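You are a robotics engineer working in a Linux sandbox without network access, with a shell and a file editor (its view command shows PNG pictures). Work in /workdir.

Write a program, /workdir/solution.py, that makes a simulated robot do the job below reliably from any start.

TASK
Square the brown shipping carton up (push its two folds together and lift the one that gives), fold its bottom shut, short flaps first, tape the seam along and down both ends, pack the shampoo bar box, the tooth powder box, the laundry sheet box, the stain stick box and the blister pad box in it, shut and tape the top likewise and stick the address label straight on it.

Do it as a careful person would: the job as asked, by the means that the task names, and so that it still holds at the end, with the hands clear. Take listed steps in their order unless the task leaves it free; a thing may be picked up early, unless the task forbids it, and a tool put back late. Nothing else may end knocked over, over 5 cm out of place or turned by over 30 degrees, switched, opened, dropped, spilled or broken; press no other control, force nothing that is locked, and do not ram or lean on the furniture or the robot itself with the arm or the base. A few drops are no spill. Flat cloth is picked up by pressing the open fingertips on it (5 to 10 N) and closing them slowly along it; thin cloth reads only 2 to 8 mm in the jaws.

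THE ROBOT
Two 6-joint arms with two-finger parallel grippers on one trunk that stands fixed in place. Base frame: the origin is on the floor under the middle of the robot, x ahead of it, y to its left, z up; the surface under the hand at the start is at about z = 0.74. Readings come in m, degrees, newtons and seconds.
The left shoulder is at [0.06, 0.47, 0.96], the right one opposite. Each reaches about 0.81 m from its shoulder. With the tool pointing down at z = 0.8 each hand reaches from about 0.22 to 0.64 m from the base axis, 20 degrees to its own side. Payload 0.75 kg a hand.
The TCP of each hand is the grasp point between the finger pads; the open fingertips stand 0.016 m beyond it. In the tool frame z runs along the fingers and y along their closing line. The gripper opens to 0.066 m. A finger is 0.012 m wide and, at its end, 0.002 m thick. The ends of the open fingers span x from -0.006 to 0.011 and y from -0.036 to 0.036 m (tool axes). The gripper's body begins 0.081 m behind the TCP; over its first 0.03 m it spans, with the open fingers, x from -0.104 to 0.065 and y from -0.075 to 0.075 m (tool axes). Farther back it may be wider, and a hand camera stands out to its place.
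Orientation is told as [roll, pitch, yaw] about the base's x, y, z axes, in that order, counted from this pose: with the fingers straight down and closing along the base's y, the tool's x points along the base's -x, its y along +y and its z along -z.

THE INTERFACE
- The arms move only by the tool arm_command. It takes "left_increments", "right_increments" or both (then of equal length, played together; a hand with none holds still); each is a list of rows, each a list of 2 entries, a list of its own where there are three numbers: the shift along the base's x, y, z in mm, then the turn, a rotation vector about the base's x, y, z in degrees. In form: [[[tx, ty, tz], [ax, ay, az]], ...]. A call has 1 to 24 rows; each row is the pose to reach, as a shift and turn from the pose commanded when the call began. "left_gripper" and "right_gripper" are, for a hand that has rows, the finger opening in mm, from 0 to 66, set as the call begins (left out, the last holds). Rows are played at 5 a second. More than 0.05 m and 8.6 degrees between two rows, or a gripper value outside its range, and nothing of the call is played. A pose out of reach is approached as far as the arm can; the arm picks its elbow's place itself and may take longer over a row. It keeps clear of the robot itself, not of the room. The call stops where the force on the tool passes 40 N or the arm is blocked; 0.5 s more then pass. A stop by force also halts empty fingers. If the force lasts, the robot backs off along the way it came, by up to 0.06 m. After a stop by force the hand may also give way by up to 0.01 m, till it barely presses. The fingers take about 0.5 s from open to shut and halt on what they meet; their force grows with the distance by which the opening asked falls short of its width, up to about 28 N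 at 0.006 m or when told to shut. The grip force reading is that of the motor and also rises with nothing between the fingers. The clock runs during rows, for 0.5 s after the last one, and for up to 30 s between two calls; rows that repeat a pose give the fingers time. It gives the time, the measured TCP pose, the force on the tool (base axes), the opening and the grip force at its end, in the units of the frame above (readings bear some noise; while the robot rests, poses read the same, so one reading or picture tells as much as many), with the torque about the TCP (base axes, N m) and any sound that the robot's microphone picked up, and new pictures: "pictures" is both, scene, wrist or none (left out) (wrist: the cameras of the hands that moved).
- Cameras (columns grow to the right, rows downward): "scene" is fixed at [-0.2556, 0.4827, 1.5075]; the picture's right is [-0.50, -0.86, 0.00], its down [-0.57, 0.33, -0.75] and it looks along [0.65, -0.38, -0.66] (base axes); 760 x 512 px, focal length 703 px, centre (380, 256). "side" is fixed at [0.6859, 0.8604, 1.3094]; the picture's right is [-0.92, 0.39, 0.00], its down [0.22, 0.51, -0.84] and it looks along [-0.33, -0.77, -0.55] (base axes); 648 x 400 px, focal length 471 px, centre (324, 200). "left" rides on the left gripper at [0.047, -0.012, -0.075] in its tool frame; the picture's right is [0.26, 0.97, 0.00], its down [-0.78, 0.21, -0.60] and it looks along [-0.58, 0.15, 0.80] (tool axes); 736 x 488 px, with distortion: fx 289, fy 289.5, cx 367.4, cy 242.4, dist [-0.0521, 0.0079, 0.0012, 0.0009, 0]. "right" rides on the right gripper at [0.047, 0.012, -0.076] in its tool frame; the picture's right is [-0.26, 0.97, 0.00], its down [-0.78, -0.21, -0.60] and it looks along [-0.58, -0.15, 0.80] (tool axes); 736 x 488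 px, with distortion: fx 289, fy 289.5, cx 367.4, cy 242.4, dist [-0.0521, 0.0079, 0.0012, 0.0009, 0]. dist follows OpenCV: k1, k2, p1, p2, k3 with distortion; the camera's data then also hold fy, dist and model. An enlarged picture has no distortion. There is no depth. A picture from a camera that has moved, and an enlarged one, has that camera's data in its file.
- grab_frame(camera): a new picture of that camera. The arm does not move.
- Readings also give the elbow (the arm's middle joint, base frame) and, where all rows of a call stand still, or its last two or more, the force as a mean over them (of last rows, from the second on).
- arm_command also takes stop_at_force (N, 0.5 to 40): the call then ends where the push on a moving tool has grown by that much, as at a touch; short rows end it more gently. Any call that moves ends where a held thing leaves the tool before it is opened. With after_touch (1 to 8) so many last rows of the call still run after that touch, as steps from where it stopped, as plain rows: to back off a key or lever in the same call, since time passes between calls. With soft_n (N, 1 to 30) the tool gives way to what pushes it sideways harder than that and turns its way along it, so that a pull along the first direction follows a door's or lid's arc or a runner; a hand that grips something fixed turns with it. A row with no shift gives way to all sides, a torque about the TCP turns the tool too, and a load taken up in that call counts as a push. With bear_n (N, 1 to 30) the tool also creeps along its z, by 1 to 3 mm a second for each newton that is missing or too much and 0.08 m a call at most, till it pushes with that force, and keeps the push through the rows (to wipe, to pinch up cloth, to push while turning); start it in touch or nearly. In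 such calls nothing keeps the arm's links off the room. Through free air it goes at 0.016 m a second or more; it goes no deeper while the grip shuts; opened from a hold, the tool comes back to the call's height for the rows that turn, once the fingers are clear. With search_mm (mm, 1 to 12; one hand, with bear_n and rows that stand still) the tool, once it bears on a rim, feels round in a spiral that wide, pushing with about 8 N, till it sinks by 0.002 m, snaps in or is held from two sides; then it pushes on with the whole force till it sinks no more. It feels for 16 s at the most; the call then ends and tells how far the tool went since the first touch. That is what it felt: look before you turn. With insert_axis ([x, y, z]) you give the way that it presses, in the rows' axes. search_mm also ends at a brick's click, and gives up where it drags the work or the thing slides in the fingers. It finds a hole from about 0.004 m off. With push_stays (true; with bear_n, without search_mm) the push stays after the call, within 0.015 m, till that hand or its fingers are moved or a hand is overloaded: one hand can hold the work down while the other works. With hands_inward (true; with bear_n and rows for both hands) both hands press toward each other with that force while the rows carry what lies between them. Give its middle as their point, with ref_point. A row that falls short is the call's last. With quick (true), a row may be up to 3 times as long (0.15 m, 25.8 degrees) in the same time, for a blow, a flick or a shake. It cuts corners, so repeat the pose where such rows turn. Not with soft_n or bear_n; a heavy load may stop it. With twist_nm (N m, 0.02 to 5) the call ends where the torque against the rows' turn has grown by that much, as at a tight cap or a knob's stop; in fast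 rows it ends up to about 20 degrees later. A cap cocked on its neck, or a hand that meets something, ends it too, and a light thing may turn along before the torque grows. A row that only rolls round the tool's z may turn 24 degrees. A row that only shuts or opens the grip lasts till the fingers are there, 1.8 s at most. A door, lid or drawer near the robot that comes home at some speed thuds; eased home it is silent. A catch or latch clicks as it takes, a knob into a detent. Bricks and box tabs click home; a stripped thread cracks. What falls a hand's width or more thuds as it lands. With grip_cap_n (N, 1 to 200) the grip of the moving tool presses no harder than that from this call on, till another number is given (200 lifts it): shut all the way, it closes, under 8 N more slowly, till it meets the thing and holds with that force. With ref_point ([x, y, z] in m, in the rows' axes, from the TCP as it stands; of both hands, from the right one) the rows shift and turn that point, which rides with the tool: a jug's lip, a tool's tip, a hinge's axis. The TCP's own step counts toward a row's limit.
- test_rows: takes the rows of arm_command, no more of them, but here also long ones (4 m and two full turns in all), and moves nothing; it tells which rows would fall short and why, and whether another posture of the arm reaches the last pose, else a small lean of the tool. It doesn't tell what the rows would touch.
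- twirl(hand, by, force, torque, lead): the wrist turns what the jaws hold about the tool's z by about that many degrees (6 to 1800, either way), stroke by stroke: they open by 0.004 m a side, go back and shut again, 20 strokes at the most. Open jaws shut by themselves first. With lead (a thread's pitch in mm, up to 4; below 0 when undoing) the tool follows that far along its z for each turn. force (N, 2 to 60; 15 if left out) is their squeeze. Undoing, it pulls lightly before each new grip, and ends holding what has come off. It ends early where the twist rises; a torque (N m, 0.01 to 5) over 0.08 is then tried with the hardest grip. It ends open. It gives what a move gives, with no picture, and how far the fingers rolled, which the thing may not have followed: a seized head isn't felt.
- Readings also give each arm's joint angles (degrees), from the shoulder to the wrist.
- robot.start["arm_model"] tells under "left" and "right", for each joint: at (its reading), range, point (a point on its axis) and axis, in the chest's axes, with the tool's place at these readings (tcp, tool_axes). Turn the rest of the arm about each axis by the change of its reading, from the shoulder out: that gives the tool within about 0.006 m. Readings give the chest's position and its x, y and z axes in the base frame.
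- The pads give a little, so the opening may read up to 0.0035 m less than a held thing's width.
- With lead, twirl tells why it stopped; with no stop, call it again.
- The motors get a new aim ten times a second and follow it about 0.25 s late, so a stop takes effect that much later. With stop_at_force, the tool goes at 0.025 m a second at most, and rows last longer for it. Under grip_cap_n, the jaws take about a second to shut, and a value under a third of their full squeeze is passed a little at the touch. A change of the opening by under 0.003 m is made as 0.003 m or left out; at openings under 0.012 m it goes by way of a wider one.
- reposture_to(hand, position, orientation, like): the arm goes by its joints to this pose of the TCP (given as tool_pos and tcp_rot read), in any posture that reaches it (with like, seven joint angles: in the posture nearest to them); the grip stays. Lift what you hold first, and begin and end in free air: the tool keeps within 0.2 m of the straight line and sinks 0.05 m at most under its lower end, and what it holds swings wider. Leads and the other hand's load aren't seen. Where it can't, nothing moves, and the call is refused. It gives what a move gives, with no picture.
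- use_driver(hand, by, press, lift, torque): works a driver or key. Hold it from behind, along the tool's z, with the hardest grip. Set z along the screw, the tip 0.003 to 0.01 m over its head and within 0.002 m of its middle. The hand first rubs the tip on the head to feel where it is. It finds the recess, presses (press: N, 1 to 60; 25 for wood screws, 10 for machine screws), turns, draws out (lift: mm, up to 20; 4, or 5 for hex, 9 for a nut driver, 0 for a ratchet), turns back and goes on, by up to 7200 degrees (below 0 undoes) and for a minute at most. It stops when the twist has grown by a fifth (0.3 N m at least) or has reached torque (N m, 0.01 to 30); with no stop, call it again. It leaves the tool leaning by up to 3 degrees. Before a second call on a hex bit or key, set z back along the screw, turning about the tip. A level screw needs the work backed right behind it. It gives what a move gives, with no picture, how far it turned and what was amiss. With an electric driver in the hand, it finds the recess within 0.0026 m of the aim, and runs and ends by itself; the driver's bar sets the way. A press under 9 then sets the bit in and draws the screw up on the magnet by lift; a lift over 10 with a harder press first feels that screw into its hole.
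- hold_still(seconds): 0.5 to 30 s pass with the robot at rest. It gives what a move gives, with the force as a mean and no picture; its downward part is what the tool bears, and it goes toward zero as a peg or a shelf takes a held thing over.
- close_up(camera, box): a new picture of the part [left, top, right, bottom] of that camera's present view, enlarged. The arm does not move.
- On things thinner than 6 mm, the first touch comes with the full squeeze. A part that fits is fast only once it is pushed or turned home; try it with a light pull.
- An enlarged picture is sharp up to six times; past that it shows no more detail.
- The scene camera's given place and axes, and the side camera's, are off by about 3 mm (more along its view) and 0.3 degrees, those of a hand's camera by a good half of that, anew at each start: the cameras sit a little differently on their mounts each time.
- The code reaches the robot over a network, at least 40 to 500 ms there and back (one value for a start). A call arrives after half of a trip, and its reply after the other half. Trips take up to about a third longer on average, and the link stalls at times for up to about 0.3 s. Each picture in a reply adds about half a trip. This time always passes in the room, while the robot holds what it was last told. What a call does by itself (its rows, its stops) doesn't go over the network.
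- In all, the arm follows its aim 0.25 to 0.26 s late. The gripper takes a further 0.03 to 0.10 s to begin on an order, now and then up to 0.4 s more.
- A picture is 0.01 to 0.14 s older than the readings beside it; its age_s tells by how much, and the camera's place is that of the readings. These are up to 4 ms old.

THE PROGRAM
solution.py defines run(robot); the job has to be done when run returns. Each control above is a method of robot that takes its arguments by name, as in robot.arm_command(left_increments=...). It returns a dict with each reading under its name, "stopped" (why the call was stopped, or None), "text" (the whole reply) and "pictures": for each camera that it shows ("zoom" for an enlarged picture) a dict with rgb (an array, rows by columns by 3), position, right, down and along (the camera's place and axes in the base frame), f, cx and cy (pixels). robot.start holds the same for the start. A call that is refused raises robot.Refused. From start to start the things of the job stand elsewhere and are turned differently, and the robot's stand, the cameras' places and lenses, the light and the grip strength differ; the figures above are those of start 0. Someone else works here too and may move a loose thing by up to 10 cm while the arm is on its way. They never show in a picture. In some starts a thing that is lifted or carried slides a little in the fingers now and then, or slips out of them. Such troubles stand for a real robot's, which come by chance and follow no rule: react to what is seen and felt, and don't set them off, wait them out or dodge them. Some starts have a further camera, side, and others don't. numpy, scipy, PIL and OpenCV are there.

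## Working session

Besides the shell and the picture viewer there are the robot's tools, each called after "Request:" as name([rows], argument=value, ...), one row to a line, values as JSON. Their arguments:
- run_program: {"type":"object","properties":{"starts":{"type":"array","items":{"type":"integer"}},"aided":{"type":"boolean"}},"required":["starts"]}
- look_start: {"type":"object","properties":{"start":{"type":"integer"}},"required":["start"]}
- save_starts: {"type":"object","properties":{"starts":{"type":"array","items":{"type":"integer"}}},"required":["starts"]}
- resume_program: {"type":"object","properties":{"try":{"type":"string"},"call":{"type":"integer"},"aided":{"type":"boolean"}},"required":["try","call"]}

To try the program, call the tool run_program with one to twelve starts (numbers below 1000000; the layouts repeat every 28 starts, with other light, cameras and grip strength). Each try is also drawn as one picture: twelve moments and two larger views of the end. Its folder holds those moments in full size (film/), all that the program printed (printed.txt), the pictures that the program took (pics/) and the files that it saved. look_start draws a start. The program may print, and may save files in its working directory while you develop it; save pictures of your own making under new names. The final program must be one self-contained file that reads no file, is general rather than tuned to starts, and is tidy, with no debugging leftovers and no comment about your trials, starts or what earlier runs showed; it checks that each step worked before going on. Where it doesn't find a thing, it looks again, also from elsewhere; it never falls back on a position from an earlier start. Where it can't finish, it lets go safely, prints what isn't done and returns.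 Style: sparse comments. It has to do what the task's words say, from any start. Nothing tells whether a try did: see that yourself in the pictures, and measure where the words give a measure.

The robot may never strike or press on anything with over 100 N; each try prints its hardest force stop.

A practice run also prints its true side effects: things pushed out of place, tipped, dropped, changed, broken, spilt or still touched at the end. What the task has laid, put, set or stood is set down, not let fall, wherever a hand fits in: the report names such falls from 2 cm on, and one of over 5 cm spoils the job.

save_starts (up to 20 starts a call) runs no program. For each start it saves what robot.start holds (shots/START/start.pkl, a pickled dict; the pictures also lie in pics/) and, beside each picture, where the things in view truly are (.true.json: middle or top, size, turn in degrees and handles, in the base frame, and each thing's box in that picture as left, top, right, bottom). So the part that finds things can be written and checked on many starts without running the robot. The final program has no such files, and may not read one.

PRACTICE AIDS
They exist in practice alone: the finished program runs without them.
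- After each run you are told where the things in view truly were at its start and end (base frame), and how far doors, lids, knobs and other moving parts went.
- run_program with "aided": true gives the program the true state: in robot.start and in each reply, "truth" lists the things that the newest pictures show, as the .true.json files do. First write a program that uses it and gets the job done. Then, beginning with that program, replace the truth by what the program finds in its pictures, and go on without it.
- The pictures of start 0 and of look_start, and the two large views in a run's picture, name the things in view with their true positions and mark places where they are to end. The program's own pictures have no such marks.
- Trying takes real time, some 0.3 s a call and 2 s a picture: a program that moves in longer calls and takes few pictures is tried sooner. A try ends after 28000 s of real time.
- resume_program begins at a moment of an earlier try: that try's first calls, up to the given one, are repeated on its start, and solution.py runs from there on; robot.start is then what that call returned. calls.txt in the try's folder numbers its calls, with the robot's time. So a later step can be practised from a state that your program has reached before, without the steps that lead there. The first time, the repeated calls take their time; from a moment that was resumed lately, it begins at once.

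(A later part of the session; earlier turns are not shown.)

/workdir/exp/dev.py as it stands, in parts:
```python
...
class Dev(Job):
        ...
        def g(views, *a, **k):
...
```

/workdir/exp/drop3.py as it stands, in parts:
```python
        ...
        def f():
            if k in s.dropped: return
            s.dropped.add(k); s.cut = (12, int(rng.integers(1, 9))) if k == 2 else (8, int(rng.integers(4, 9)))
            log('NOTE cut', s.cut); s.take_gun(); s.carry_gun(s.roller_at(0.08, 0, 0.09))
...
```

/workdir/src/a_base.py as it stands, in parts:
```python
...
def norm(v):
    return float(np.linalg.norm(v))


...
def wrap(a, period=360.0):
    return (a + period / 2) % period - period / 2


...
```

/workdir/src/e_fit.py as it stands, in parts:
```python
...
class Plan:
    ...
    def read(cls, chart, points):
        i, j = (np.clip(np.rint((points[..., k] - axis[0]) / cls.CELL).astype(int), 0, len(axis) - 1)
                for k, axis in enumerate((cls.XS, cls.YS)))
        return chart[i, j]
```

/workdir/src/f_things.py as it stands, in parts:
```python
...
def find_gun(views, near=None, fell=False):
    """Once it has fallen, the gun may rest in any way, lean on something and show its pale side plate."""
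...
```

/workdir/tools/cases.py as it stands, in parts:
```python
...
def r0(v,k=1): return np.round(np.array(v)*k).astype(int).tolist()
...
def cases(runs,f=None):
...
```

View /workdir/view/m.png

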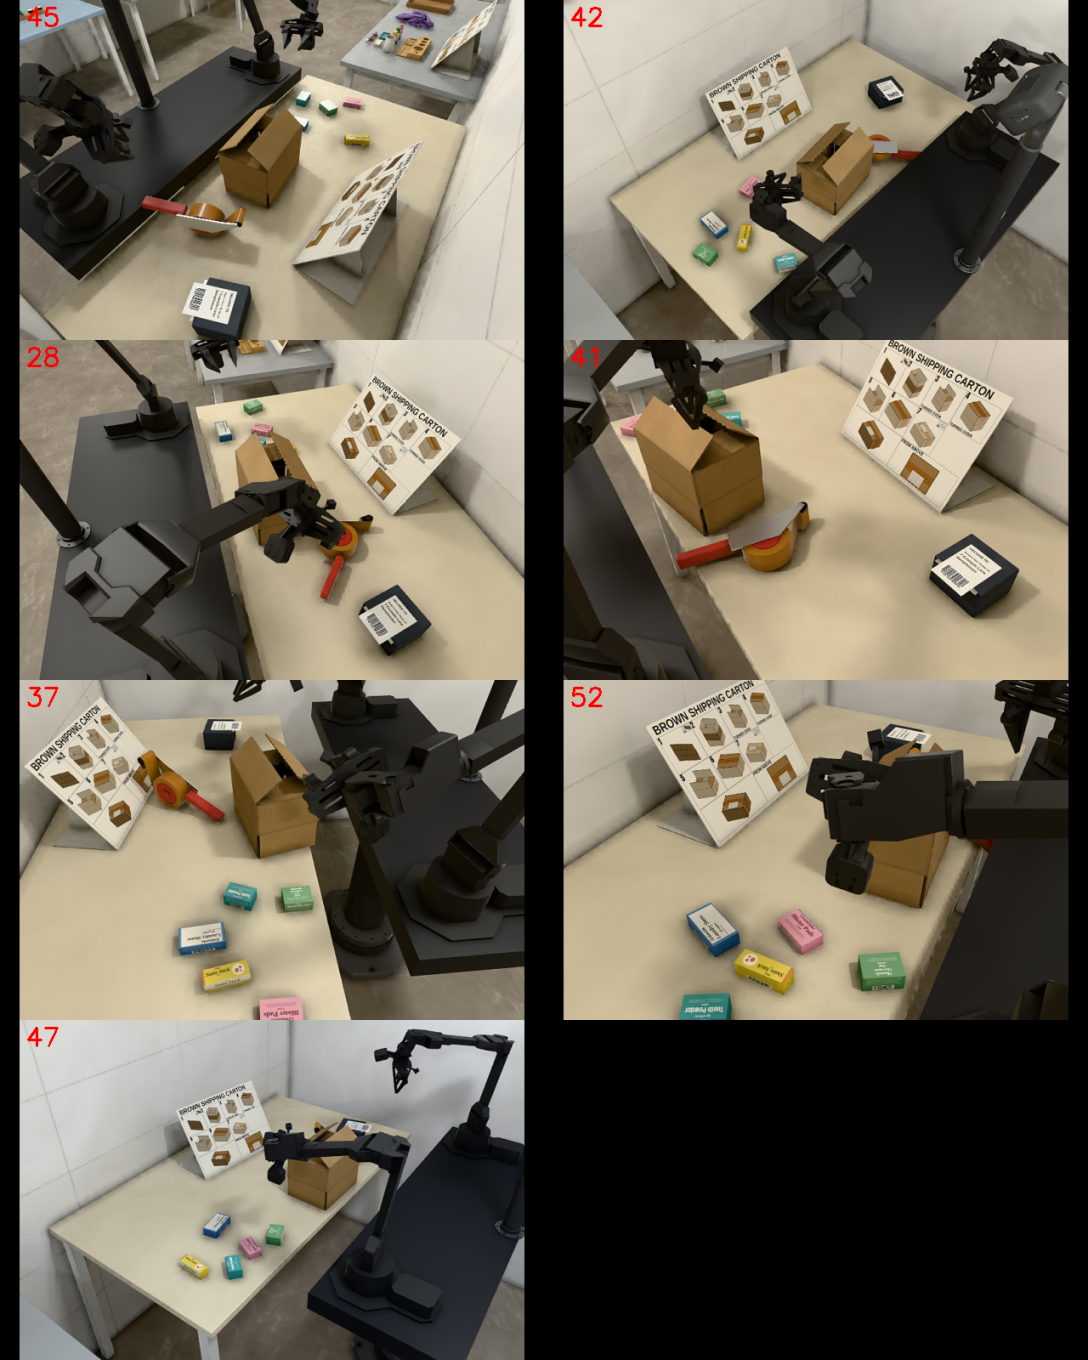

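```bash
cd /workdir && cat > /tmp/t5.py <<'E'
exec(open('tools/cases.py').read().split('if __name__')[0])
plain=best_of
def best_of(fits,*a):
    fits=list(fits); got=plain(fits,*a)
    flat=max([f.share for f in fits if len(f.x)==3]+[0]); lean=max([f.share for f in fits if len(f.x)==6]+[0])
    best_of.txt='n %d flat %.2f lean %.2f'%(len(fits),flat,lean)+(' took %.2f/%d'%(got.share,got.support) if got else '')
    return got
for c in cases([79],'find_gun'):
    if len(c['a'])>1 and c['a'][1]:
        V=c['views'](); g=find_gun(V,*c['a']); t=c['truth'].get('red tape gun'); w=c['want']
        e=g and w and norm(g.p-w.p)
        if not g or e>0.008 or abs(wrap(g.yaw-w.yaw))>5 or os.environ.get('ALL'): print(c['tag'],g and (r0(g.p,1000),round(g.yaw),g.R[2]),'true',r0(w.p,1000),round(w.yaw),t.get('tilt'),best_of.txt)
E
python /tmp/t5.py 2>&1 | cut -c1-200
```

```text
079/28#33 s8 ([154, -376, 769], -174, array([0., 0., 1.])) true [328, -328, 769] 6 0 n 60 flat 0.90 lean 0.78 took 0.90/86
079/28#34 s8 ([154, -376, 769], -174, array([0., 0., 1.])) true [328, -328, 769] 6 0 n 44 flat 0.90 lean 0.78 took 0.90/73
079/37#36 s10 ([535, -100, 788], -96, array([-0.32,  0.9 , -0.28])) true [518, -100, 801] -105 90 n 76 flat 0.51 lean 0.52 took 0.52/110
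079/37#37 s10 ([526, -102, 796], -101, array([ 0.  , -0.96,  0.27])) true [518, -100, 801] -105 90 n 76 flat 0.53 lean 0.62 took 0.62/102
079/37#40 s10 ([575, -98, 784], -76, array([0.12, 0.99, 0.  ])) true [580, -105, 789] -75 90 n 76 flat 0.40 lean 0.30 took 0.40/51
079/41#60 s8 ([446, -602, 769], 37, array([0., 0., 1.])) true [437, -603, 769] 39 0 n 76 flat 0.82 lean 0.69 took 0.82/78
079/41#61 s8 ([446, -602, 769], 37, array([0., 0., 1.])) true [437, -603, 769] 39 0 n 60 flat 0.82 lean 0.75 took 0.82/71
079/45#38 s9 ([161, -373, 858], -157, array([0.13, 0.77, 0.62])) true [315, -294, 808] 23 90 n 76 flat 0.00 lean 0.77 took 0.77/44
079/45#39 s9 ([159, -364, 862], -157, array([0.12, 0.99, 0.09])) true [315, -294, 808] 23 90 n 76 flat 0.00 lean 0.86 took 0.86/51
079/45#40 s9 ([159, -363, 864], -157, array([ 0.13,  0.99, -0.01])) true [315, -294, 808] 23 90 n 76 flat 0.00 lean 0.72 took 0.72/50
079/45#42 s9 ([163, -376, 855], -157, array([0.12, 0.45, 0.88])) true [315, -294, 808] 23 90 n 76 flat 0.00 lean 0.71 took 0.71/48
079/45#43 s9 ([159, -365, 861], -157, array([0.12, 0.99, 0.11])) true [315, -294, 808] 23 90 n 76 flat 0.00 lean 0.77 took 0.77/57
079/45#44 s9 ([159, -366, 861], -157, array([0.12, 0.98, 0.17])) true [315, -294, 808] 23 90 n 76 flat 0.00 lean 0.74 took 0.74/62
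079/45#46 s9 ([159, -366, 861], -157, array([0.12, 0.98, 0.18])) true [315, -294, 808] 23 90 n 76 flat 0.00 lean 0.79 took 0.79/64
079/45#47 s9 ([160, -366, 862], -157, array([0.12, 0.98, 0.15])) true [315, -294, 808] 23 90 n 76 flat 0.00 lean 0.76 took 0.76/62
079/45#48 s9 ([159, -366, 861], -157, array([0.12, 0.98, 0.16])) true [315, -294, 808] 23 90 n 76 flat 0.00 lean 0.72 took 0.72/62
079/45#50 s9 ([159, -366, 861], -157, array([0.12, 0.98, 0.17])) true [315, -294, 808] 23 90 n 76 flat 0.00 lean 0.78 took 0.78/60
079/45#51 s9 ([160, -365, 860], -157, array([0.12, 0.98, 0.17])) true [315, -294, 808] 23 90 n 76 flat 0.00 lean 0.74 took 0.74/61
079/45#52 s9 ([159, -366, 861], -157, array([0.12, 0.98, 0.16])) true [315, -294, 808] 23 90 n 76 flat 0.00 lean 0.74 took 0.74/62
079/47#47 s8 ([487, -268, 788], 55, array([ 0.36, -0.93,  0.  ])) true [479, -264, 789] 56 90 n 44 flat 0.66 lean 0.30 took 0.66/104
079/47#48 s8 ([487, -269, 788], 54, array([ 0.36, -0.93,  0.  ])) true [479, -264, 789] 56 90 n 44 flat 0.57 lean 0.45 took 0.57/59
079/47#52 s8 ([528, -296, 788], 31, array([ 0.36, -0.93,  0.  ])) true [520, -288, 789] 33 90 n 44 flat 0.80 lean 0.58 took 0.80/36
079/47#55 s8 ([535, -285, 788], 13, array([ 0.36, -0.93,  0.  ])) true [532, -277, 789] 15 90 n 60 flat 0.79 lean 0.77 took 0.79/54
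079/47#56 s8 ([541, -290, 762], 12, array([ 0.17, -0.97, -0.17])) true [532, -277, 789] 15 90 n 44 flat 0.67 lean 0.81 took 0.81/62
079/47#57 s8 ([529, -271, 788], 13, array([ 0.36, -0.93,  0.  ])) true [526, -263, 789] 13 90 n 44 flat 0.76 lean 0.50 took 0.76/112
079/47#61 s8 ([517, -220, 788], 29, array([ 0.36, -0.93,  0.  ])) true [511, -214, 789] 30 90 n 44 flat 0.62 lean 0.53 took 0.62/97
079/52#57 s10 ([154, -148, 733], 170, array([-0.1 , -0.74,  0.67])) true [320, -174, 786] -13 90 n 60 flat 0.63 lean 0.64 took 0.64/20
079/52#59 s10 ([155, -147, 727], 166, array([-0.14, -0.61,  0.78])) true [320, -174, 786] -13 90 n 60 flat 0.79 lean 0.64 took 0.64/20
079/52#60 s10 None true [320, -174, 786] -13 90 n 76 flat 0.33 lean 0.71
079/52#61 s10 None true [320, -174, 786] -13 90 n 76 flat 0.09 lean 0.64
079/52#62 s10 ([165, -141, 749], 162, array([ 0.12, -0.82,  0.56])) true [320, -174, 786] -13 90 n 76 flat 0.55 lean 0.56 took 0.56/24
```

```bash
cd /workdir; ls; wc -l src/*.py; cat src/f_things.py
```

```text
__pycache__
build.sh
exp
old
pics
runs
shots
solution.py
src
start0
tools
view
   126 src/a_base.py
   191 src/b_arm.py
    93 src/c_cam.py
   122 src/d_robot.py
   145 src/e_fit.py
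   189 src/f_things.py
    75 src/f_things2.py
    74 src/g_calib.py
   148 src/h_watch.py
   181 src/i_boxes.py
   208 src/j_square.py
    85 src/k_fold.py
   235 src/l_tape.py
    71 src/m_turn.py
   163 src/n_pack.py
   104 src/o_job.py
  2210 total
LONG, SHORT, CARD = 0.24, 0.17, 0.0035
HALF_LONG, HALF_SHORT, FLAP, HALF = 0.051, 0.047, 0.086, 0.1366
TOP = HALF_LONG + CARD
FRONT, RIGHT, BACK, LEFT = range(4)
OPEN, SHORT_IN, LONG_IN, SPRUNG, SHUT = (0, 0, 0, 0), (0, 56, 0, 56), (30, 80, 30, 80), (52, 87, 52, 87), (90, 90, 90, 90)
STAGES = OPEN, SHORT_IN, LONG_IN, SPRUNG, SHUT
FLAT = Block((0, 0, 0.0062), (LONG + SHORT + 0.002, 2 * HALF - 0.002, 0.0085))
BOXES = {"shampoo bar": (GREEN, (0.07, 0.05, 0.034)), "tooth powder": (TEAL, (0.07, 0.045, 0.036)),
         "laundry sheet": (BLUE, (0.1, 0.052, 0.03)), "stain stick": (YELLOW, (0.095, 0.034, 0.032)),
         "blister pad": (PINK, (0.08, 0.048, 0.026))}
GUN_LEVEL, LABEL_LEVEL = TABLE + 0.029, TABLE + 0.075
GUN = [Block((-0.0885, -0.016, 0.003), (0.13, 0.02, 0.032)), Block(level(0.1227, -0.026, 0.003, -44.6), (0.075, 0.004, 0.048))]
GUN += [Block(level(0.0356, 0.012, 0.003, a), (0.101, 0.02, 0.046)) for a in np.arange(0, 180, 22.5)]
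ROLL = Block((0.0356, 0.012, 0.003), (0.07, 0.07, 0.046))
GUN_HULL = [Block((-0.0885, -0.016, 0), (0.13, 0.024, 0.044)), Block((0.0356, 0, 0), (0.1, 0.12, 0.058)),
            Block((0.12, -0.028, 0), (0.07, 0.07, 0.058))]
# On its side as it belongs, on the other side, on its back, and upright.
GUN_RESTS = [Pose((0, 0, z), rot(Y, -pitch) @ rot(X, roll))
             for roll, pitch, z in ((0, 0, 0), (180, 0, 0), (-90, 21, 0.019), (90, 7, 0.015))]
LABEL = Block((0, 0, 0), (0.114, 0.076, 0.0004))
FEEDER = Block((0.026, 0, -0.038), (0.118, 0.12, 0.075))
FEEDER_HULL = [FEEDER, Block((0, 0, -0.037), (0.116, 0.08, 0.076))]
CARDBOARD = weigh(([BROWN], 1), ([ORANGE], 0.8), ([BARE, WHITE], -1), ([GREEN, TEAL, BLUE, PINK], -0.7))
GUN_COLOURS = weigh(([RED, ORANGE], 1), ([PINK], 0.5), ([BARE, WHITE], -1), ([BROWN], -0.7))


def nudged(pose, x):
    return Pose(pose.p + vec(x[0], x[1], 0) / 1000, rot(Z, x[2]) @ pose.R)


def place(views, blocks, weights, guess, reach=25, spacing=0.01):
    """Slide and turn a thing on the table till it fits the pictures."""
    fit = Fit(views, lambda x: [b.at(nudged(guess, x)) for b in blocks], vec(40, 40, 25), weights, reach, spacing)
    fit.pose = nudged(guess, fit.x)
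    return fit


def best_of(fits, share=0.5, support=12):
    """The first of the fits that is plainly right, else the best one that will do."""
    best = None
    for fit in fits:
        if fit.share > share and fit.support >= support and fit.doubt[:2].max() < 9 and (not best or fit.share > best.share):
            best = fit
            if fit.share > 0.85:
                break
    return best


def kinds_over(views, block):
    return np.array([v.kinds_at(block.pose @ (grid(*[np.linspace(-0.48, 0.48, 6)] * 3) * block.size)) for v in views])


def share_of(views, block, *colours):
    """How much of the block shows these colours, where it is in sight."""
    kinds = kinds_over(views, block)
    return np.isin(kinds, colours).sum() / (np.sum(kinds < DARK) + 10)


def find_flat(views):
    """The flat carton's middle, its x toward the fold that gives. That is the end farther from the slots of the upper face."""
    places = Plan.search(Plan.evidence(views, CARDBOARD, TABLE + 0.01), [FLAT], np.arange(-150, 30, 5))
    fit = best_of(place(views, [FLAT], CARDBOARD, level(x, y, TABLE, yaw), 40, 0.015) for x, y, yaw in places)
    if fit:
        def slots(pose):
            lines = grid(-0.035 + np.linspace(-0.012, 0.012, 25), np.r_[-0.12:-0.06:8j, 0.06:0.12:8j], [0.012])
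            spots, dips = pose @ lines.reshape(25, -1, 3), []
            for v in views:
                light, card = v.sample(v.logs[..., 0], v.project(spots)), (v.kinds_at(spots) == BROWN)[[0, 1, -2, -1]].all(0)
                dips += list((np.median(light, 0) - light.min(0))[card])
            return np.median(dips) if len(dips) > 3 else np.nan

        other = fit.pose.turned(Z, 180)
        return other if slots(other) > 1.5 * slots(fit.pose) + 0.05 else fit.pose


def find_box(views, name, near=None):
    """A box as it lies: a block whose x is the longer side of its footprint."""
    colour, (a, b, c) = BOXES[name]
    weights = weigh(([colour], 1), ([WHITE], 0.7 if colour == BLUE else 0.3), ([BARE], -1), ([BROWN], -0.7))
    weights[PINK] += 0.6 * (colour == BLUE)
    weights[ORANGE] += 0.6 * (colour == YELLOW)

    def fitted(size, guess):
        fit = place(views, [Block((0, 0, 0), size)], weights, guess, 15, 0.006)
        fit.block, fit.share = Block(fit.pose, size), fit.share - 0.08 * (size[2] != c)
        fit.share *= share_of(views, fit.block, colour) > 0.08 and np.mean(kinds_over(views, fit.block) < DARK, 1).max() > 0.5
        return fit

    def tries():
        if near:
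            yield fitted(near.size, near.pose)
        for size in ((a, b, c), (a, c, b), (b, c, a)):
            z = TABLE + max(c, size[2] / 2)
            own = cv2.GaussianBlur(Plan.evidence(views, weigh((range(DARK), -0.01), ([colour], 1)), z), (0, 0), 5)
            own = cv2.dilate(own, cv2.getStructuringElement(cv2.MORPH_ELLIPSE, (35, 35))) if colour == BLUE else own
            evidence = np.where(own > 0.25 * own.max(), Plan.evidence(views, weights, z), np.float32(-1))
            for x, y, yaw in Plan.search(evidence, [Block((0, 0, 0), size)], np.arange(0, 180, 15), 2 if size[2] == c else 1):
                yield from (fitted(size, level(x, y, TABLE + size[2] / 2, yaw + turn))
                            for turn in ((0, 90) if size[2] == c else (0,)))

    fit = best_of(tries())
    return fit and Block(fit.pose.turned(Z, 180 * bool(near and fit.pose.gap(near.pose)[1] > 90)), fit.block.size)


def find_handle(views, rise=0.0):
    red = Plan.evidence(views, weigh((range(DARK), -0.3), ([RED], 1)), GUN_LEVEL + rise + 0.01)
    bar = Block((0, 0, 0), GUN[0].size)
    (x, y, yaw), = Plan.search(red, [bar], np.arange(0, 180, 10))
    handle = level(x, y, GUN_LEVEL + rise, yaw)
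    return handle if share_of(views, bar.at(handle), RED) > 0.25 else None


def find_gun(views, near=None, fell=False):
    """Once it has fallen, the gun may rest in any way, lean on something and show its pale side plate."""
    weights, roll = GUN_COLOURS * (np.arange(len(GUN_COLOURS)) != WHITE if fell else 1), [ORANGE, RED, PINK] + [WHITE] * fell

    def checked(fit):
        handle = GUN[0].at(fit.pose)
        fit.share *= share_of(views, handle, RED, PINK) > 0.55 and share_of(views, ROLL.at(fit.pose), *roll) > 0.25
        fit.share *= PLATFORM.distance(handle.corners()).min() > -0.015
        return fit

    def lying(guess):
        return checked(place(views, GUN, weights, guess))

    def leaning(guess):
        at = lambda x: Pose(guess.p + x[:3] / 1000, from_rotvec(x[3:]) @ guess.R)
        fit = Fit(views, lambda x: [b.at(at(x)) for b in GUN], np.full(6, 25.0), weights, 25, 0.01)
        fit.pose, fit.share = at(fit.x), fit.share ** 2
        return checked(fit)

    def tries():
        if near:
            yield lying(near) if near.R[2, 2] > 0.999 else leaning(near)
        handle = find_handle(views)
        for rest in GUN_RESTS[:None if fell else 1] if handle else ():
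            yield from (lying(handle.turned(Z, turn) @ rest.moved(-(rest @ GUN[0].pose.p) * (1, 1, 0))) for turn in (0, 180))
        for x, y, yaw in Plan.search(Plan.evidence(views, weights, GUN_LEVEL + 0.015), GUN, np.arange(-180, 180, 10), 3):
            yield lying(level(x, y, GUN_LEVEL, yaw))
        for pitch in (0, 15, 30, 45) * fell:
            handle = find_handle(views, 0.24 * sincos(pitch)[0])
            for turn, spin in grid((0, 180), range(0, 360, 45)) if handle else ():
                yield leaning(handle.turned(Z, turn) @ Pose((0, 0, 0), rot(Y, pitch) @ rot(X, spin)) @ GUN[0].pose.inv())

    fit = best_of(tries(), 0.36, 20)
    return fit and fit.pose


def find_label(views, near=None):
    """The label's middle, its x pointing from the free end into the dark blue feeder."""
    feeder = [DARK, BLUE]

    def fitted(guess):
        steep = [v for v in views if v.steepness(guess.p) > 0.4] or views
        fit = place(steep, [LABEL], weigh(([WHITE], 1), (feeder, -1), ([BARE], -0.7)), guess, 15, 0.006)
        rim = np.vstack([grid(np.linspace(-0.015, 0.07, 8), (-0.05, 0.05), [0]),
                         grid([0.072], np.linspace(-0.04, 0.04, 8), [0])])
        around = np.concatenate([v.kinds_at(fit.pose @ rim) for v in steep])
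        fit.share *= np.isin(around, feeder).sum() > 0.7 * np.sum(around != UNSEEN)
        return fit

    def tries():
        if near:
            yield fitted(near)
        evidence = Plan.evidence(views, weigh((range(DARK), 0.2), ([WHITE], 1), (feeder, -1)), LABEL_LEVEL)
        for x, y, yaw in Plan.search(evidence, [LABEL], np.arange(-180, 180, 10), 4, FEEDER):
            yield fitted(level(x, y, LABEL_LEVEL, yaw))

    fit = best_of(tries(), 0.55)
    return fit and fit.pose


def find_table(views, least):
    """A frame on the table's front edge whose x points onto the table, and how far the table runs to the left of it."""
    spots = Plan.spots(TABLE)
    plans = [(v.sample(v.logs, v.project(spots)), v.kinds_at(spots) == BARE) for v in views]

    def rims(axis, way):
        onward = lambda chart, cells: np.roll(chart, -way * cells, axis)
        return sum(np.clip(np.linalg.norm(onward(logs, 1) - onward(logs, -1), axis=2) - 0.06, 0, 0.25)
                   * onward(bare, 2) * onward(bare, 5) * (onward(logs[..., 1], -2) > 3.6) for logs, bare in plans)

    front, line = rims(0, 1), grid([0], np.arange(-0.55, 0.55, 0.008), [0])
    edge = max((level(x, 0, TABLE, yaw) for x in np.arange(0.14, 0.4, 0.004) for yaw in range(-12, 13)),
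               key=lambda e: Plan.read(front, e @ line).sum())
    ys = np.arange(min(least, 0.75), 0.78, 0.004)
    lanes = edge @ grid(np.arange(0.02, 0.45, 0.008), ys, [0])
    ends = np.median(Plan.read(cv2.dilate(rims(1, -1), np.ones((1, 5))), lanes).reshape(-1, len(ys)), 0)
    return edge, ys[ends.argmax()] if ends.max() > 0.05 else ys[-1]
```

```bash
cd /workdir; cat src/l_tape.py; cat src/h_watch.py
```

```text
ROLLER = vec(0.1415, -0.0505, 0)
PINCH = vec(-0.072, -0.019, -0.002)
NOSE = vec(0.153, -0.05, -0.029)
TIPS = vec(0, 0, 0.014)
SEAM = np.arange(0.01, 0.12, 0.02)
STROKE = (-0.055, 0.1), (-0.055, 0.025), (-0.028, 0.025), (0, 0.041), (0.035, 0.05), (0.02, 0.11)


def gun_at(roller, azimuth, pitch):
    """The gun upright, its roller at that place, drawn toward the azimuth with its handle raised by the pitch."""
    way = toward(azimuth)
    side = np.cross(Z, way)
    R = rot(side, 90 - pitch) @ np.column_stack([-Z, -way, side])
    return Pose(roller - R @ ROLLER, R)


def gun_grasp(dip, pinch=PINCH):
    R = aim(toward(0, dip), Y)
    return Pose(pinch - R @ TIPS, R)


# Lifted, the gun turns about the fingertips till it hangs nearly in line with the fingers.
HANGING = gun_grasp(6).inv()


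def on_edge(gun):
    return abs(gun.R[2, 1]) > abs(gun.R[2, 2])


def find_held_gun(view, tool):
    """The gun's pose in the hand, from where the hand's camera has the handle's rounded butt and the top of the roll."""
    ball = np.array([unit(d) for d in grid(*[(-1, 0, 1)] * 3)])
    handle = (Block((-0.0875, -0.0174, 0), (0.118, 0.011, 0.025)).corners()[:, None] + 0.005 * ball).reshape(-1, 3)
    roll = np.array([vec(0.0356, 0.012, z) + 0.0478 * toward(a) for a in range(30, 151, 15) for z in (-0.024, 0.024)])
    chart = lambda weights: cv2.resize(weights[view.colours], None, fx=1 / 3, fy=1 / 3, interpolation=cv2.INTER_AREA)
    red = chart(weigh((range(DARK), -1), ([RED], 1), ([PINK], 0.5), ([DARK], -0.1)))
    orange = chart(weigh((range(DARK), -1), ([ORANGE], 1), ([BROWN], 0.5), ([RED, PINK], 0)))
    red *= 30 / (np.sum(red > 0) + 100)
    held = lambda x: gun_grasp(x[0]).inv() @ Pose(x[1:4] / 1000).turned(Z, x[4], PINCH)

    def score(x):
        mask = np.zeros(red.shape, np.uint8)
        for k, points in ((1, roll), (2, handle)):
            px = (view.project(tool @ held(x) @ points) - 1) * 16 / 3
            cv2.fillConvexPoly(mask, cv2.convexHull(px.astype(np.int32)), k, shift=4)
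        unlikely = 0.5 * np.sum(((x - (14, 0, 0, 0, 0.5)) / (20, 7, 1.5, 5, 1)) ** 2)
        return red[mask == 2].sum() + orange[mask == 1].sum() / 50 - unlikely

    x = max(grid(range(-33, 40, 3), (-8, 0, 8), [0], (-6, 0, 6), [0.5]), key=score)
    ways = np.vstack([np.diag([1, 2, 1, 1, 0.7]), (1, 0, 0, 1.4, 0), (1, 0, 0, -1.4, 0)])
    for step in np.repeat((2, 1, 0.5), 5):
        x = max([x, *(x + step * ways), *(x - step * ways)], key=score)
    return held(x) if score(x) > 8 else None


def find_bare(view, carton):
    """Which of six stretches of the seam's right half, and the wall below, are no deeper in colour than bare card."""
    def depth(spot):
        spots = carton.pose @ spot @ grid((-0.001, 0, 0.001), (-0.038, -0.01, 0, 0.01, 0.038), [0]).reshape(3, 5, 3)
        red, _, blue = np.median(view.sample(view.logs, view.project(spots)), 0).T
        return np.median((red - blue)[1:4]) - (red - blue)[[0, 4]].max()

    wall = [depth(Pose((LONG / 2 + CARD, 0, TOP - h), rot(Y, 90))) for h in np.arange(0.012, 0.057, 0.002)]
    return np.array([depth(Pose((u, 0, TOP))) < 0.18 for u in SEAM] + [min(wall) < max(0.18, 0.5 * np.percentile(wall, 75))])


class Taping(Folding):
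    def gun_room(self, gun, blocks=None):
        points = gun @ np.vstack([b.pose @ (grid(*[np.linspace(-0.5, 0.5, 5)] * 3) * b.size) for b in GUN_HULL])
        return min(b.distance(points).min() for b in blocks or self.obstacles("gun"))

    def gun_lift(self, gun):
        """The hand's way from the handle up. The gun is drawn back, tips on its nose and turns in the jaws till it hangs."""
        arm, blocks, side, back = self.right, self.obstacles("gun"), np.sign(gun.R[2, 2]), -toward(gun.yaw)
        pinch, hang = self.grip.inv() @ TIPS, np.degrees(np.arctan2(-self.grip.R[0, 0], self.grip.R[2, 0]))
        hang, tilt = (hang, 72 - max(hang, 0)) if side > 0 else (16, 66)
        nose, steep = Pose(NOSE * (1, 1, side)), rot(Z, gun.yaw) @ rot(Y, tilt) @ rot(X, 90 - 90 * side)

        def tipped(s, drag):
            return (gun @ nose).blend(Pose(gun @ nose.p, steep), s).moved(min(2 * s, 1) * drag) @ nose.inv()

        def options():
            ways = back, unit((arm.chain.shoulder - gun.p) * (1, 1, 0))
            for drag in [far * way for far in np.arange(0, 0.21, 0.04) for way in ways]:
                room = min(0.025, *(self.gun_room(tipped(s, drag)) for s in (0.5, 0.75, 1)))
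                room += min(0.015, *(self.gun_room(tipped(s, drag), [PLATFORM]) for s in (0.125, 0.25, 0.375)))
                for dip in vec(68, 76, 84, 92, 60, 52) + np.degrees(np.arcsin(gun.R[2, 0])):
                    path = [tipped(s, drag) @ gun_grasp(side * dip * (1 - s) + hang * s, pinch) for s in np.linspace(0, 1, 9)]
                    gaps, margins = np.transpose([arm.room(pose, 0.03, blocks) for pose in path[::2]])
                    # On a stretched arm the joints' friction reads as a great force.
                    yield min(*margins, 8) + min(margins[-1], 20) / 3 + 200 * (room + min(*gaps, 0.01)) - 8 * norm(drag), path

        path = max(options(), key=lambda option: option[0])[1]
        return path + [arm.drawn_in(path[-1].moved(0.08 * Z + 0.03 * back), 22)]

    def topple_gun(self):
        """Push a gun that stands on edge over onto its side. The fingertip has to rise with it, or it only slides."""
        arm, gun, blocks = self.right, self.gun, self.obstacles("gun")

        def options():
            for side, dip, roll in grid((-1, 1), (50, 62, 74), (0, 90, 180, 270)):
                way = toward(heading(side * gun.R[:, 2]))
                path = [tip_at(gun @ ROLL.pose.p + far * way + up * Z, hand(heading(way), dip, roll)) for far, up in STROKE]
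                gaps, margins = np.transpose([arm.room(pose, 0, blocks) for pose in path])
                room = min(0.02, self.gun_room(gun.turned(np.cross(Z, way), 90).moved(0.075 * way)))
                yield min(*margins, 8) + 200 * room + 600 * min(*gaps, 0.01) - dip / 12 - side, path

        over, *path = max(options(), key=lambda option: option[0])[1]
        self.swing(right=over, grip={"right": 0})
        self.move(right=path, speed=0.06)
        self.see_gun()
        if on_edge(self.gun):
            raise Trouble("the tape gun stands on edge")

    def take_gun(self):
        arm, self.grip = self.right, HANGING
        self.see_gun()
        if on_edge(self.gun):
            self.topple_gun()
        gun, (grasp, *lift, high) = self.gun, self.gun_lift(self.gun)
        arm.point, up = vec(0, 0, 0), np.sign(gun.R[2, 2]) * gun.R[:, 2]
        self.swing(right=grasp.moved(0.08 * up), grip={"right": 60})
        self.move(right=grasp.moved(0.045 * up), rest=1)
        self.settle(arm)
        if share_of([self.picture("right")], GUN[0].at(gun), RED, PINK, ORANGE) < 0.4:
            raise Trouble("the tape gun has been moved")
        self.move(right=grasp, speed=0.05)
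        self.move(grip={"right": 0}, rest=3)
        if not 0.012 < arm.width < 0.03:
            raise Trouble("the jaws missed the gun's handle")
        if not self.gun_place or gun.gap(self.gun_place)[0] > 0.045 and not self.gun_fell:
            # It goes back where it lay, give or take a finger's width for room.
            places = [level(*(gun.p[:2] + d), GUN_LEVEL, gun.yaw) for d in grid(*[(0, -0.012, 0.012)] * 2)]
            self.gun_place = max(places, key=lambda place: min(self.gun_room(place), 0.025) - 0.1 * place.gap(gun)[0])
        arm.load, arm.point, arm.cargo = [(-1.8 * Z, vec(0, 0, 0))], self.grip @ ROLLER, "gun"
        flipped = gun.R[2, 2] < 0  # Then it has to turn on past the fingers' line, as it does only in a light grip.
        self.move(right=lift, speed=0.08, grip_cap_n=8 if flipped else 200)
        if flipped:
            self.move(right=arm.goal, rest=5, grip_cap_n=200)
        arm.load = [(-3.4 * Z, self.grip @ vec(0.02, 0, 0))]
        self.move(right=high, speed=0.1)
        if flipped:
            self.swing(right=high.turned(high.R[:, 2], 180), turn=25)

    def see_grip(self):
        """Look how the gun sits in the jaws."""
        arm = self.right
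        self.move(right=arm.goal, rest=1)
        if arm.width < 0.012:
            raise Trouble("the tape gun slipped out")
        self.grip = find_held_gun(self.picture("right"), arm.pose) or self.grip

    def carry_gun(self, pose):
        """Turn the gun about its middle on the way, so that it sweeps little room."""
        middle = Pose(self.grip.p)
        start, end = self.right.goal @ middle, pose @ middle
        self.move(right=[start.blend(end, s).moved(0.04 * np.sin(np.pi * s) * Z) @ middle.inv()
                         for s in np.linspace(0, 1, 13)[1:]])

    def put_gun(self):
        arm = self.right
        self.carry_gun(self.gun_lift(self.gun_place)[-1])
        self.see_grip()
        grasp, *lift, _ = self.gun_lift(self.gun_place)
        self.move(right=lift[-1].moved(0.015 * Z), speed=0.1)
        self.settle(arm, within=0.002)
        arm.load = [(-1.8 * Z, vec(0, 0, 0))]
        self.move(right=lift[-1].moved(-0.001 * Z), speed=0.03)
        self.move(right=[pose.moved(-0.001 * Z) for pose in lift[::-1]], speed=0.08)
        arm.load = []
        self.move(right=grasp.moved(0.001 * Z), speed=0.04)
        self.move(grip={"right": 60}, rest=2)
        self.gun, self.gun_fell, arm.cargo = self.gun_place, False, None
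        self.move(right=grasp.moved(0.08 * Z))

    def roller_at(self, along, across, up, pitch=30, nod=0):
        """The hand that has the roller at this place over the seam, once the gun has given way in the jaws by `nod`."""
        gun = gun_at(self.carton.pose @ vec(along, across, TOP + up), self.carton.yaw, pitch)
        return gun @ (self.grip @ Pose((0, 0, 0)).turned(Z, nod, PINCH)).inv()

    def tape_seam(self, bare):
        at = lambda along, across=0.0, up=0.011: self.roller_at(along, across, up, nod=4)
        self.move(right=[at(0.02, 0, 0.08), at(-0.01, 0, 0.04)])
        self.settle(self.right, within=0.002)
        self.move(right=at(-0.01), speed=0.04, push={"right": -5 * Z})
        for u, wanted in zip(SEAM, bare):
            heard = self.rips
            for pose in (at(u), at(u + 0.003, 0, 0.007), at(u - 0.005, 0.012, 0.007), at(u, -0.012, 0.005)):
                self.move(right=pose, speed=0.04)
                if self.rips > heard or not wanted:
                    break
        self.move(right=at(0.112, 0, 0.04), push={"right": 0}, speed=0.06)

    def tape_wall(self, heights):
        """Roll along the wall from height to height. The flatter the gun, the less the push levers the jaws open."""
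        arm, way, feeder, out = self.right, self.carton.pose.R[:, 0], [b.at(self.label) for b in FEEDER_HULL], 0.016

        def at(out, up):
            room = lambda along, pitch: arm.room(self.roller_at(along, 0, up, pitch), 0.02, feeder)[0]
            clear = lambda pitch: min(room(0.125, pitch), room(0.16, pitch)) > 0.01
            return self.roller_at(LONG / 2 + out, 0, up, next(filter(clear, range(-2, 24, 2)), 24))

        self.move(right=[self.roller_at(0.17, 0, 0.03, 20), at(0.04, heights[0]), at(0.028, heights[0])], speed=0.07)
        self.settle(arm, within=0.002)
        for h in (heights[0], *heights):
            self.move(right=at(out, h), push={"right": -7 * way}, speed=0.04)
            out = np.clip(out - arm.lag @ way, -0.004, 0.024)
        self.move(right=at(0.04, heights[-1]), push={"right": 0}, speed=0.05)
        self.move(right=self.roller_at(0.19, 0, 0.05), speed=0.08)

    def see_tape(self):
        self.see_carton(flaps=(8, 2, 8, 2))
        return find_bare(self.picture("right"), self.carton) | (self.carton.upper.min() < 75)

    def tape_half(self):
        """Lay a strip from the middle of the seam to its right end and down the wall, or mend the one that is there."""
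        if self.carton.upper.min() < 75:
            self.shut_long()
        bare = np.ones(7, bool) if self.left.push.any() else self.see_tape()
        if not bare.any():
            return
        if not self.left.push.any():
            self.hold_seam()
        self.take_gun()
        self.carry_gun(self.roller_at(0.08, 0, 0.09))
        self.see_grip()
        self.right.point = self.grip @ ROLLER
        if bare[:6].any():
            self.tape_seam(bare)
        if bare[6]:  # A gap on the wall is mended from below up over the edge, which leaves out no height.
            self.tape_wall(np.linspace(-0.014, -0.058, 5) if bare[:6].any() else np.linspace(-0.058, 0.02, 7))
        self.leave_seam()
        self.put_gun()
        if self.see_tape().any():
            raise Trouble("the tape has a gap")
# Poses from which the hands' cameras have the table in view past the fingers.
LEFT_LOOKOUTS = [Pose((x, y, z), hand(yaw, dip)) for x, y, z, yaw, dip in (
    (0.3, 0.46, 1.1, -40, 60), (0.3, 0.16, 1.1, -20, 90), (0.38, 0.16, 1.1, 40, 60), (0.46, 0.46, 1.04, 0, 90))]
RIGHT_LOOKOUTS = [Pose((x, y, 1.03), hand(0, 90)) for x, y in ((0.33, -0.28), (0.46, -0.42), (0.3, -0.5), (0.44, -0.16))]


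class Watching(Machine):
    """Keeps track of where things are."""

    def __init__(self, robot):
        super().__init__(robot)
        self.fixed = {name: View(p, name) for name, p in robot.start["pictures"].items() if name in ("scene", "side")}
        self.tables, self.mounts, self.boxes, self.zones = {}, {}, {}, []
        self.flat = self.carton = self.gun = self.label = None
        self.gun_fell = False

    def obstacles(self, but=None):
        skip = but, self.left.cargo, self.right.cargo
        blocks = [box for name, box in self.boxes.items() if name not in skip]
        if self.gun and "gun" not in skip:
            blocks += [b.at(self.gun) for b in GUN_HULL]
        if self.label:
            blocks += [b.at(self.label) for b in FEEDER_HULL]
        if self.carton:
            blocks.append(self.carton.hull())
        return blocks

    def picture(self, name, at=None, half=0.25):
        """A hand camera's view, or a fixed camera's, enlarged round a place."""
        whole, box = self.fixed.get(name), None
        if whole and at is not None:
            span = whole.size / whole.size[1] * whole.f[0] * half / norm(whole.pose.p - at)
            box = np.clip(whole.project(at) + np.outer((-1, 1), span), 0, whole.size).astype(int)
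        if box is not None and np.ptp(box, axis=0).min() > 30:
            view = View(self.robot.close_up(camera=name, box=box.ravel().tolist())["pictures"]["zoom"], name)
        else:
            view = View(self.robot.grab_frame(camera=name)["pictures"][name], name)
        if not whole:
            arm = self.arms[name]
            view.q, view.mount, view.slack = arm.q.copy(), arm.told.inv() @ view.told, 20
            view.pose, view.hidden = arm.pose @ view.mount, [arm.pose @ points for points in arm.in_sight()]
        if self.mounts:
            view.pose, view.slack = view.pose @ self.mounts[name], 2
        view.table = self.tables[name] if name in self.tables else table_colour([view])
        return view

    def look(self, at=None, half=0.25, hands=HANDS):
        return [self.picture(name, at, half) for name in (*self.fixed, *hands)]

    def past_carton(self, views):
        """The views, with the carton blanked out."""
        for view in views if self.carton else ():
            view.hidden.append(self.carton.hull().corners())
        return views

    def facing(self, arm, eye, at):
        """A handy pose at `eye` from which the hand's camera sees a place."""
        def cost(pose):
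            q, margin = arm.chain.solve(pose)
            return np.abs(q - arm.q).max() - 20 * min(margin, q[4] - 10, 20) - 2e4 * min(arm.room(pose, 0.066, blocks)[0], 0.03)

        d, blocks = unit(at - eye), self.obstacles()
        return min((Pose(eye, rot(d, roll) @ aim(d, X) @ rot(Y, 17)) for roll in range(0, 360, 30)), key=cost)

    def watch(self, at, find, what, hands=HANDS, offset=(-0.06, 0.28, 0.21), half=0.25):
        """Look at a place with the hands drawn back to their sides, and again from elsewhere if `find` gives nothing."""
        for k, shift in enumerate(((0, 0, 0), (0.07, 0.03, 0.05), (-0.05, -0.06, 0.1))):
            eyes = {name: at + (vec(*offset) + shift) * (1, 1 if name == "left" else -1, 1) for name in hands}
            self.swing(**{name: self.facing(self.arms[name], eye, at) for name, eye in eyes.items()},
                       grip={name: 66 for name in hands if not self.arms[name].cargo}, rest=1)
            found = find(self.look(at, half + 0.12 * k, hands))
            if found:
                return found
        raise Trouble(f"{what} is not to be seen where it should be")

    def see_flat(self):
        self.flat = self.watch(self.flat.p if self.flat else vec(0.42, 0, TABLE), find_flat, "the flat carton",
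                               offset=(-0.06, 0.22, 0.26), half=0.3)
        return self.flat

    def see_carton(self, guess=None, **looseness):
        self.carton = guess = (guess or self.carton).resting()
        self.carton = self.watch(guess.pose.p, lambda views: find_carton(views, guess, **looseness), "the carton")
        return self.carton

    def glance(self, **looseness):
        """Check on the carton without moving the hands."""
        self.carton = find_carton(self.look(self.carton.pose.p), self.carton, **looseness) or self.carton
        return self.carton

    def see_gun(self):
        def watch(at, find):
            return self.watch(at.p, lambda views: find(self.past_carton(views)), "the tape gun",
                              hands=["right"], offset=(max(-0.1, 0.24 - at.p[0]), 0.02, 0.22), half=0.2)

        fell, self.gun_fell = self.gun_fell, True  # If it doesn't show, it is next looked for as fallen.
        at = watch(self.gun, find_handle) if fell else self.gun
        self.gun, self.gun_fell = watch(at, lambda views: find_gun(views, self.gun, fell)), fell

    def see_label(self):
        self.label = self.watch(self.label.p, lambda views: find_label(views[-1:], self.label) or find_label(views, self.label),
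                                "the label", ["right"], (-0.08, 0, 0.15), 0.12)

    def learn_arms(self):
        """Look at the flat carton from several postures to learn where the hands truly are."""
        self.mounts = {}
        self.flat = find_flat(self.look(hands=())) or self.see_flat()
        views = self.look(hands=())
        postures = (0.33, 0.14, 0.96, -30), (0.27, 0.32, 0.94, -100), (0.47, 0.28, 0.94, -95), (0.52, 0.38, 0.94, 105)
        for x, y, z, roll in postures:
            eyes = [(vec(x, side * y, z), unit(self.flat.p - vec(x, side * y, z)), side * roll) for side in (1, -1)]
            self.swing(*[Pose(p, rot(d, spin) @ aim(d, np.cross(Z, d)) @ rot(Y, 17)) for p, d, spin in eyes], rest=1)
            for name, arm in self.arms.items():
                arm.learn()
                views.append(self.picture(name))
        fits = (calibrate(views, self.arms, self.flat, reach) for reach in (45, 70, 30))
        fit = next((fit for fit in fits if fit[3] > 0.25), None)
        if not fit:
            raise Trouble("the pictures of the flat carton don't agree")
        self.flat, offsets, self.mounts, _ = fit
        self.tables = {name: table_colour([v for v in views if v.name == name]) for name in self.mounts}
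        for name, arm in self.arms.items():
            arm.offset = offsets[name]
            arm.let_be()

    def chart_table(self, views):
        """Note where a box may be put."""
        spots = Plan.spots(TABLE)
        self.edge, end = find_table(views, max(box.corners()[:, 1].max() for box in self.boxes.values()) + 0.01)
        self.bare = Plan.evidence(views, weigh((range(DARK), -1), ([BARE], 1)), TABLE) > 0.3
        for box in self.boxes.values():
            self.bare |= box.distance(spots) < 0.02
        along, across, _ = (self.edge.inv() @ spots).transpose(2, 0, 1)
        self.bare &= (along > 0) & (across < end - 0.015)

    def survey(self):
        """Find the table's edge, the boxes, the tape gun and the label."""
        views, found = self.look(hands=()), {}
        finders = {"tape gun": find_gun, "label": find_label, **{name: partial(find_box, name=name) for name in BOXES}}
        for k, lookouts in enumerate(zip(LEFT_LOOKOUTS, RIGHT_LOOKOUTS)):
            self.swing(*lookouts, rest=1)
            views += [self.picture(name) for name in HANDS]
            if k > 1:
                found = {name: found.get(name) or find(views) for name, find in finders.items()}
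                if all(found.values()):
                    self.gun, self.label, self.boxes = found.pop("tape gun"), found.pop("label"), found
                    return self.chart_table(views)
        raise Trouble("not found: " + ", ".join(name for name in found if not found[name]))
```

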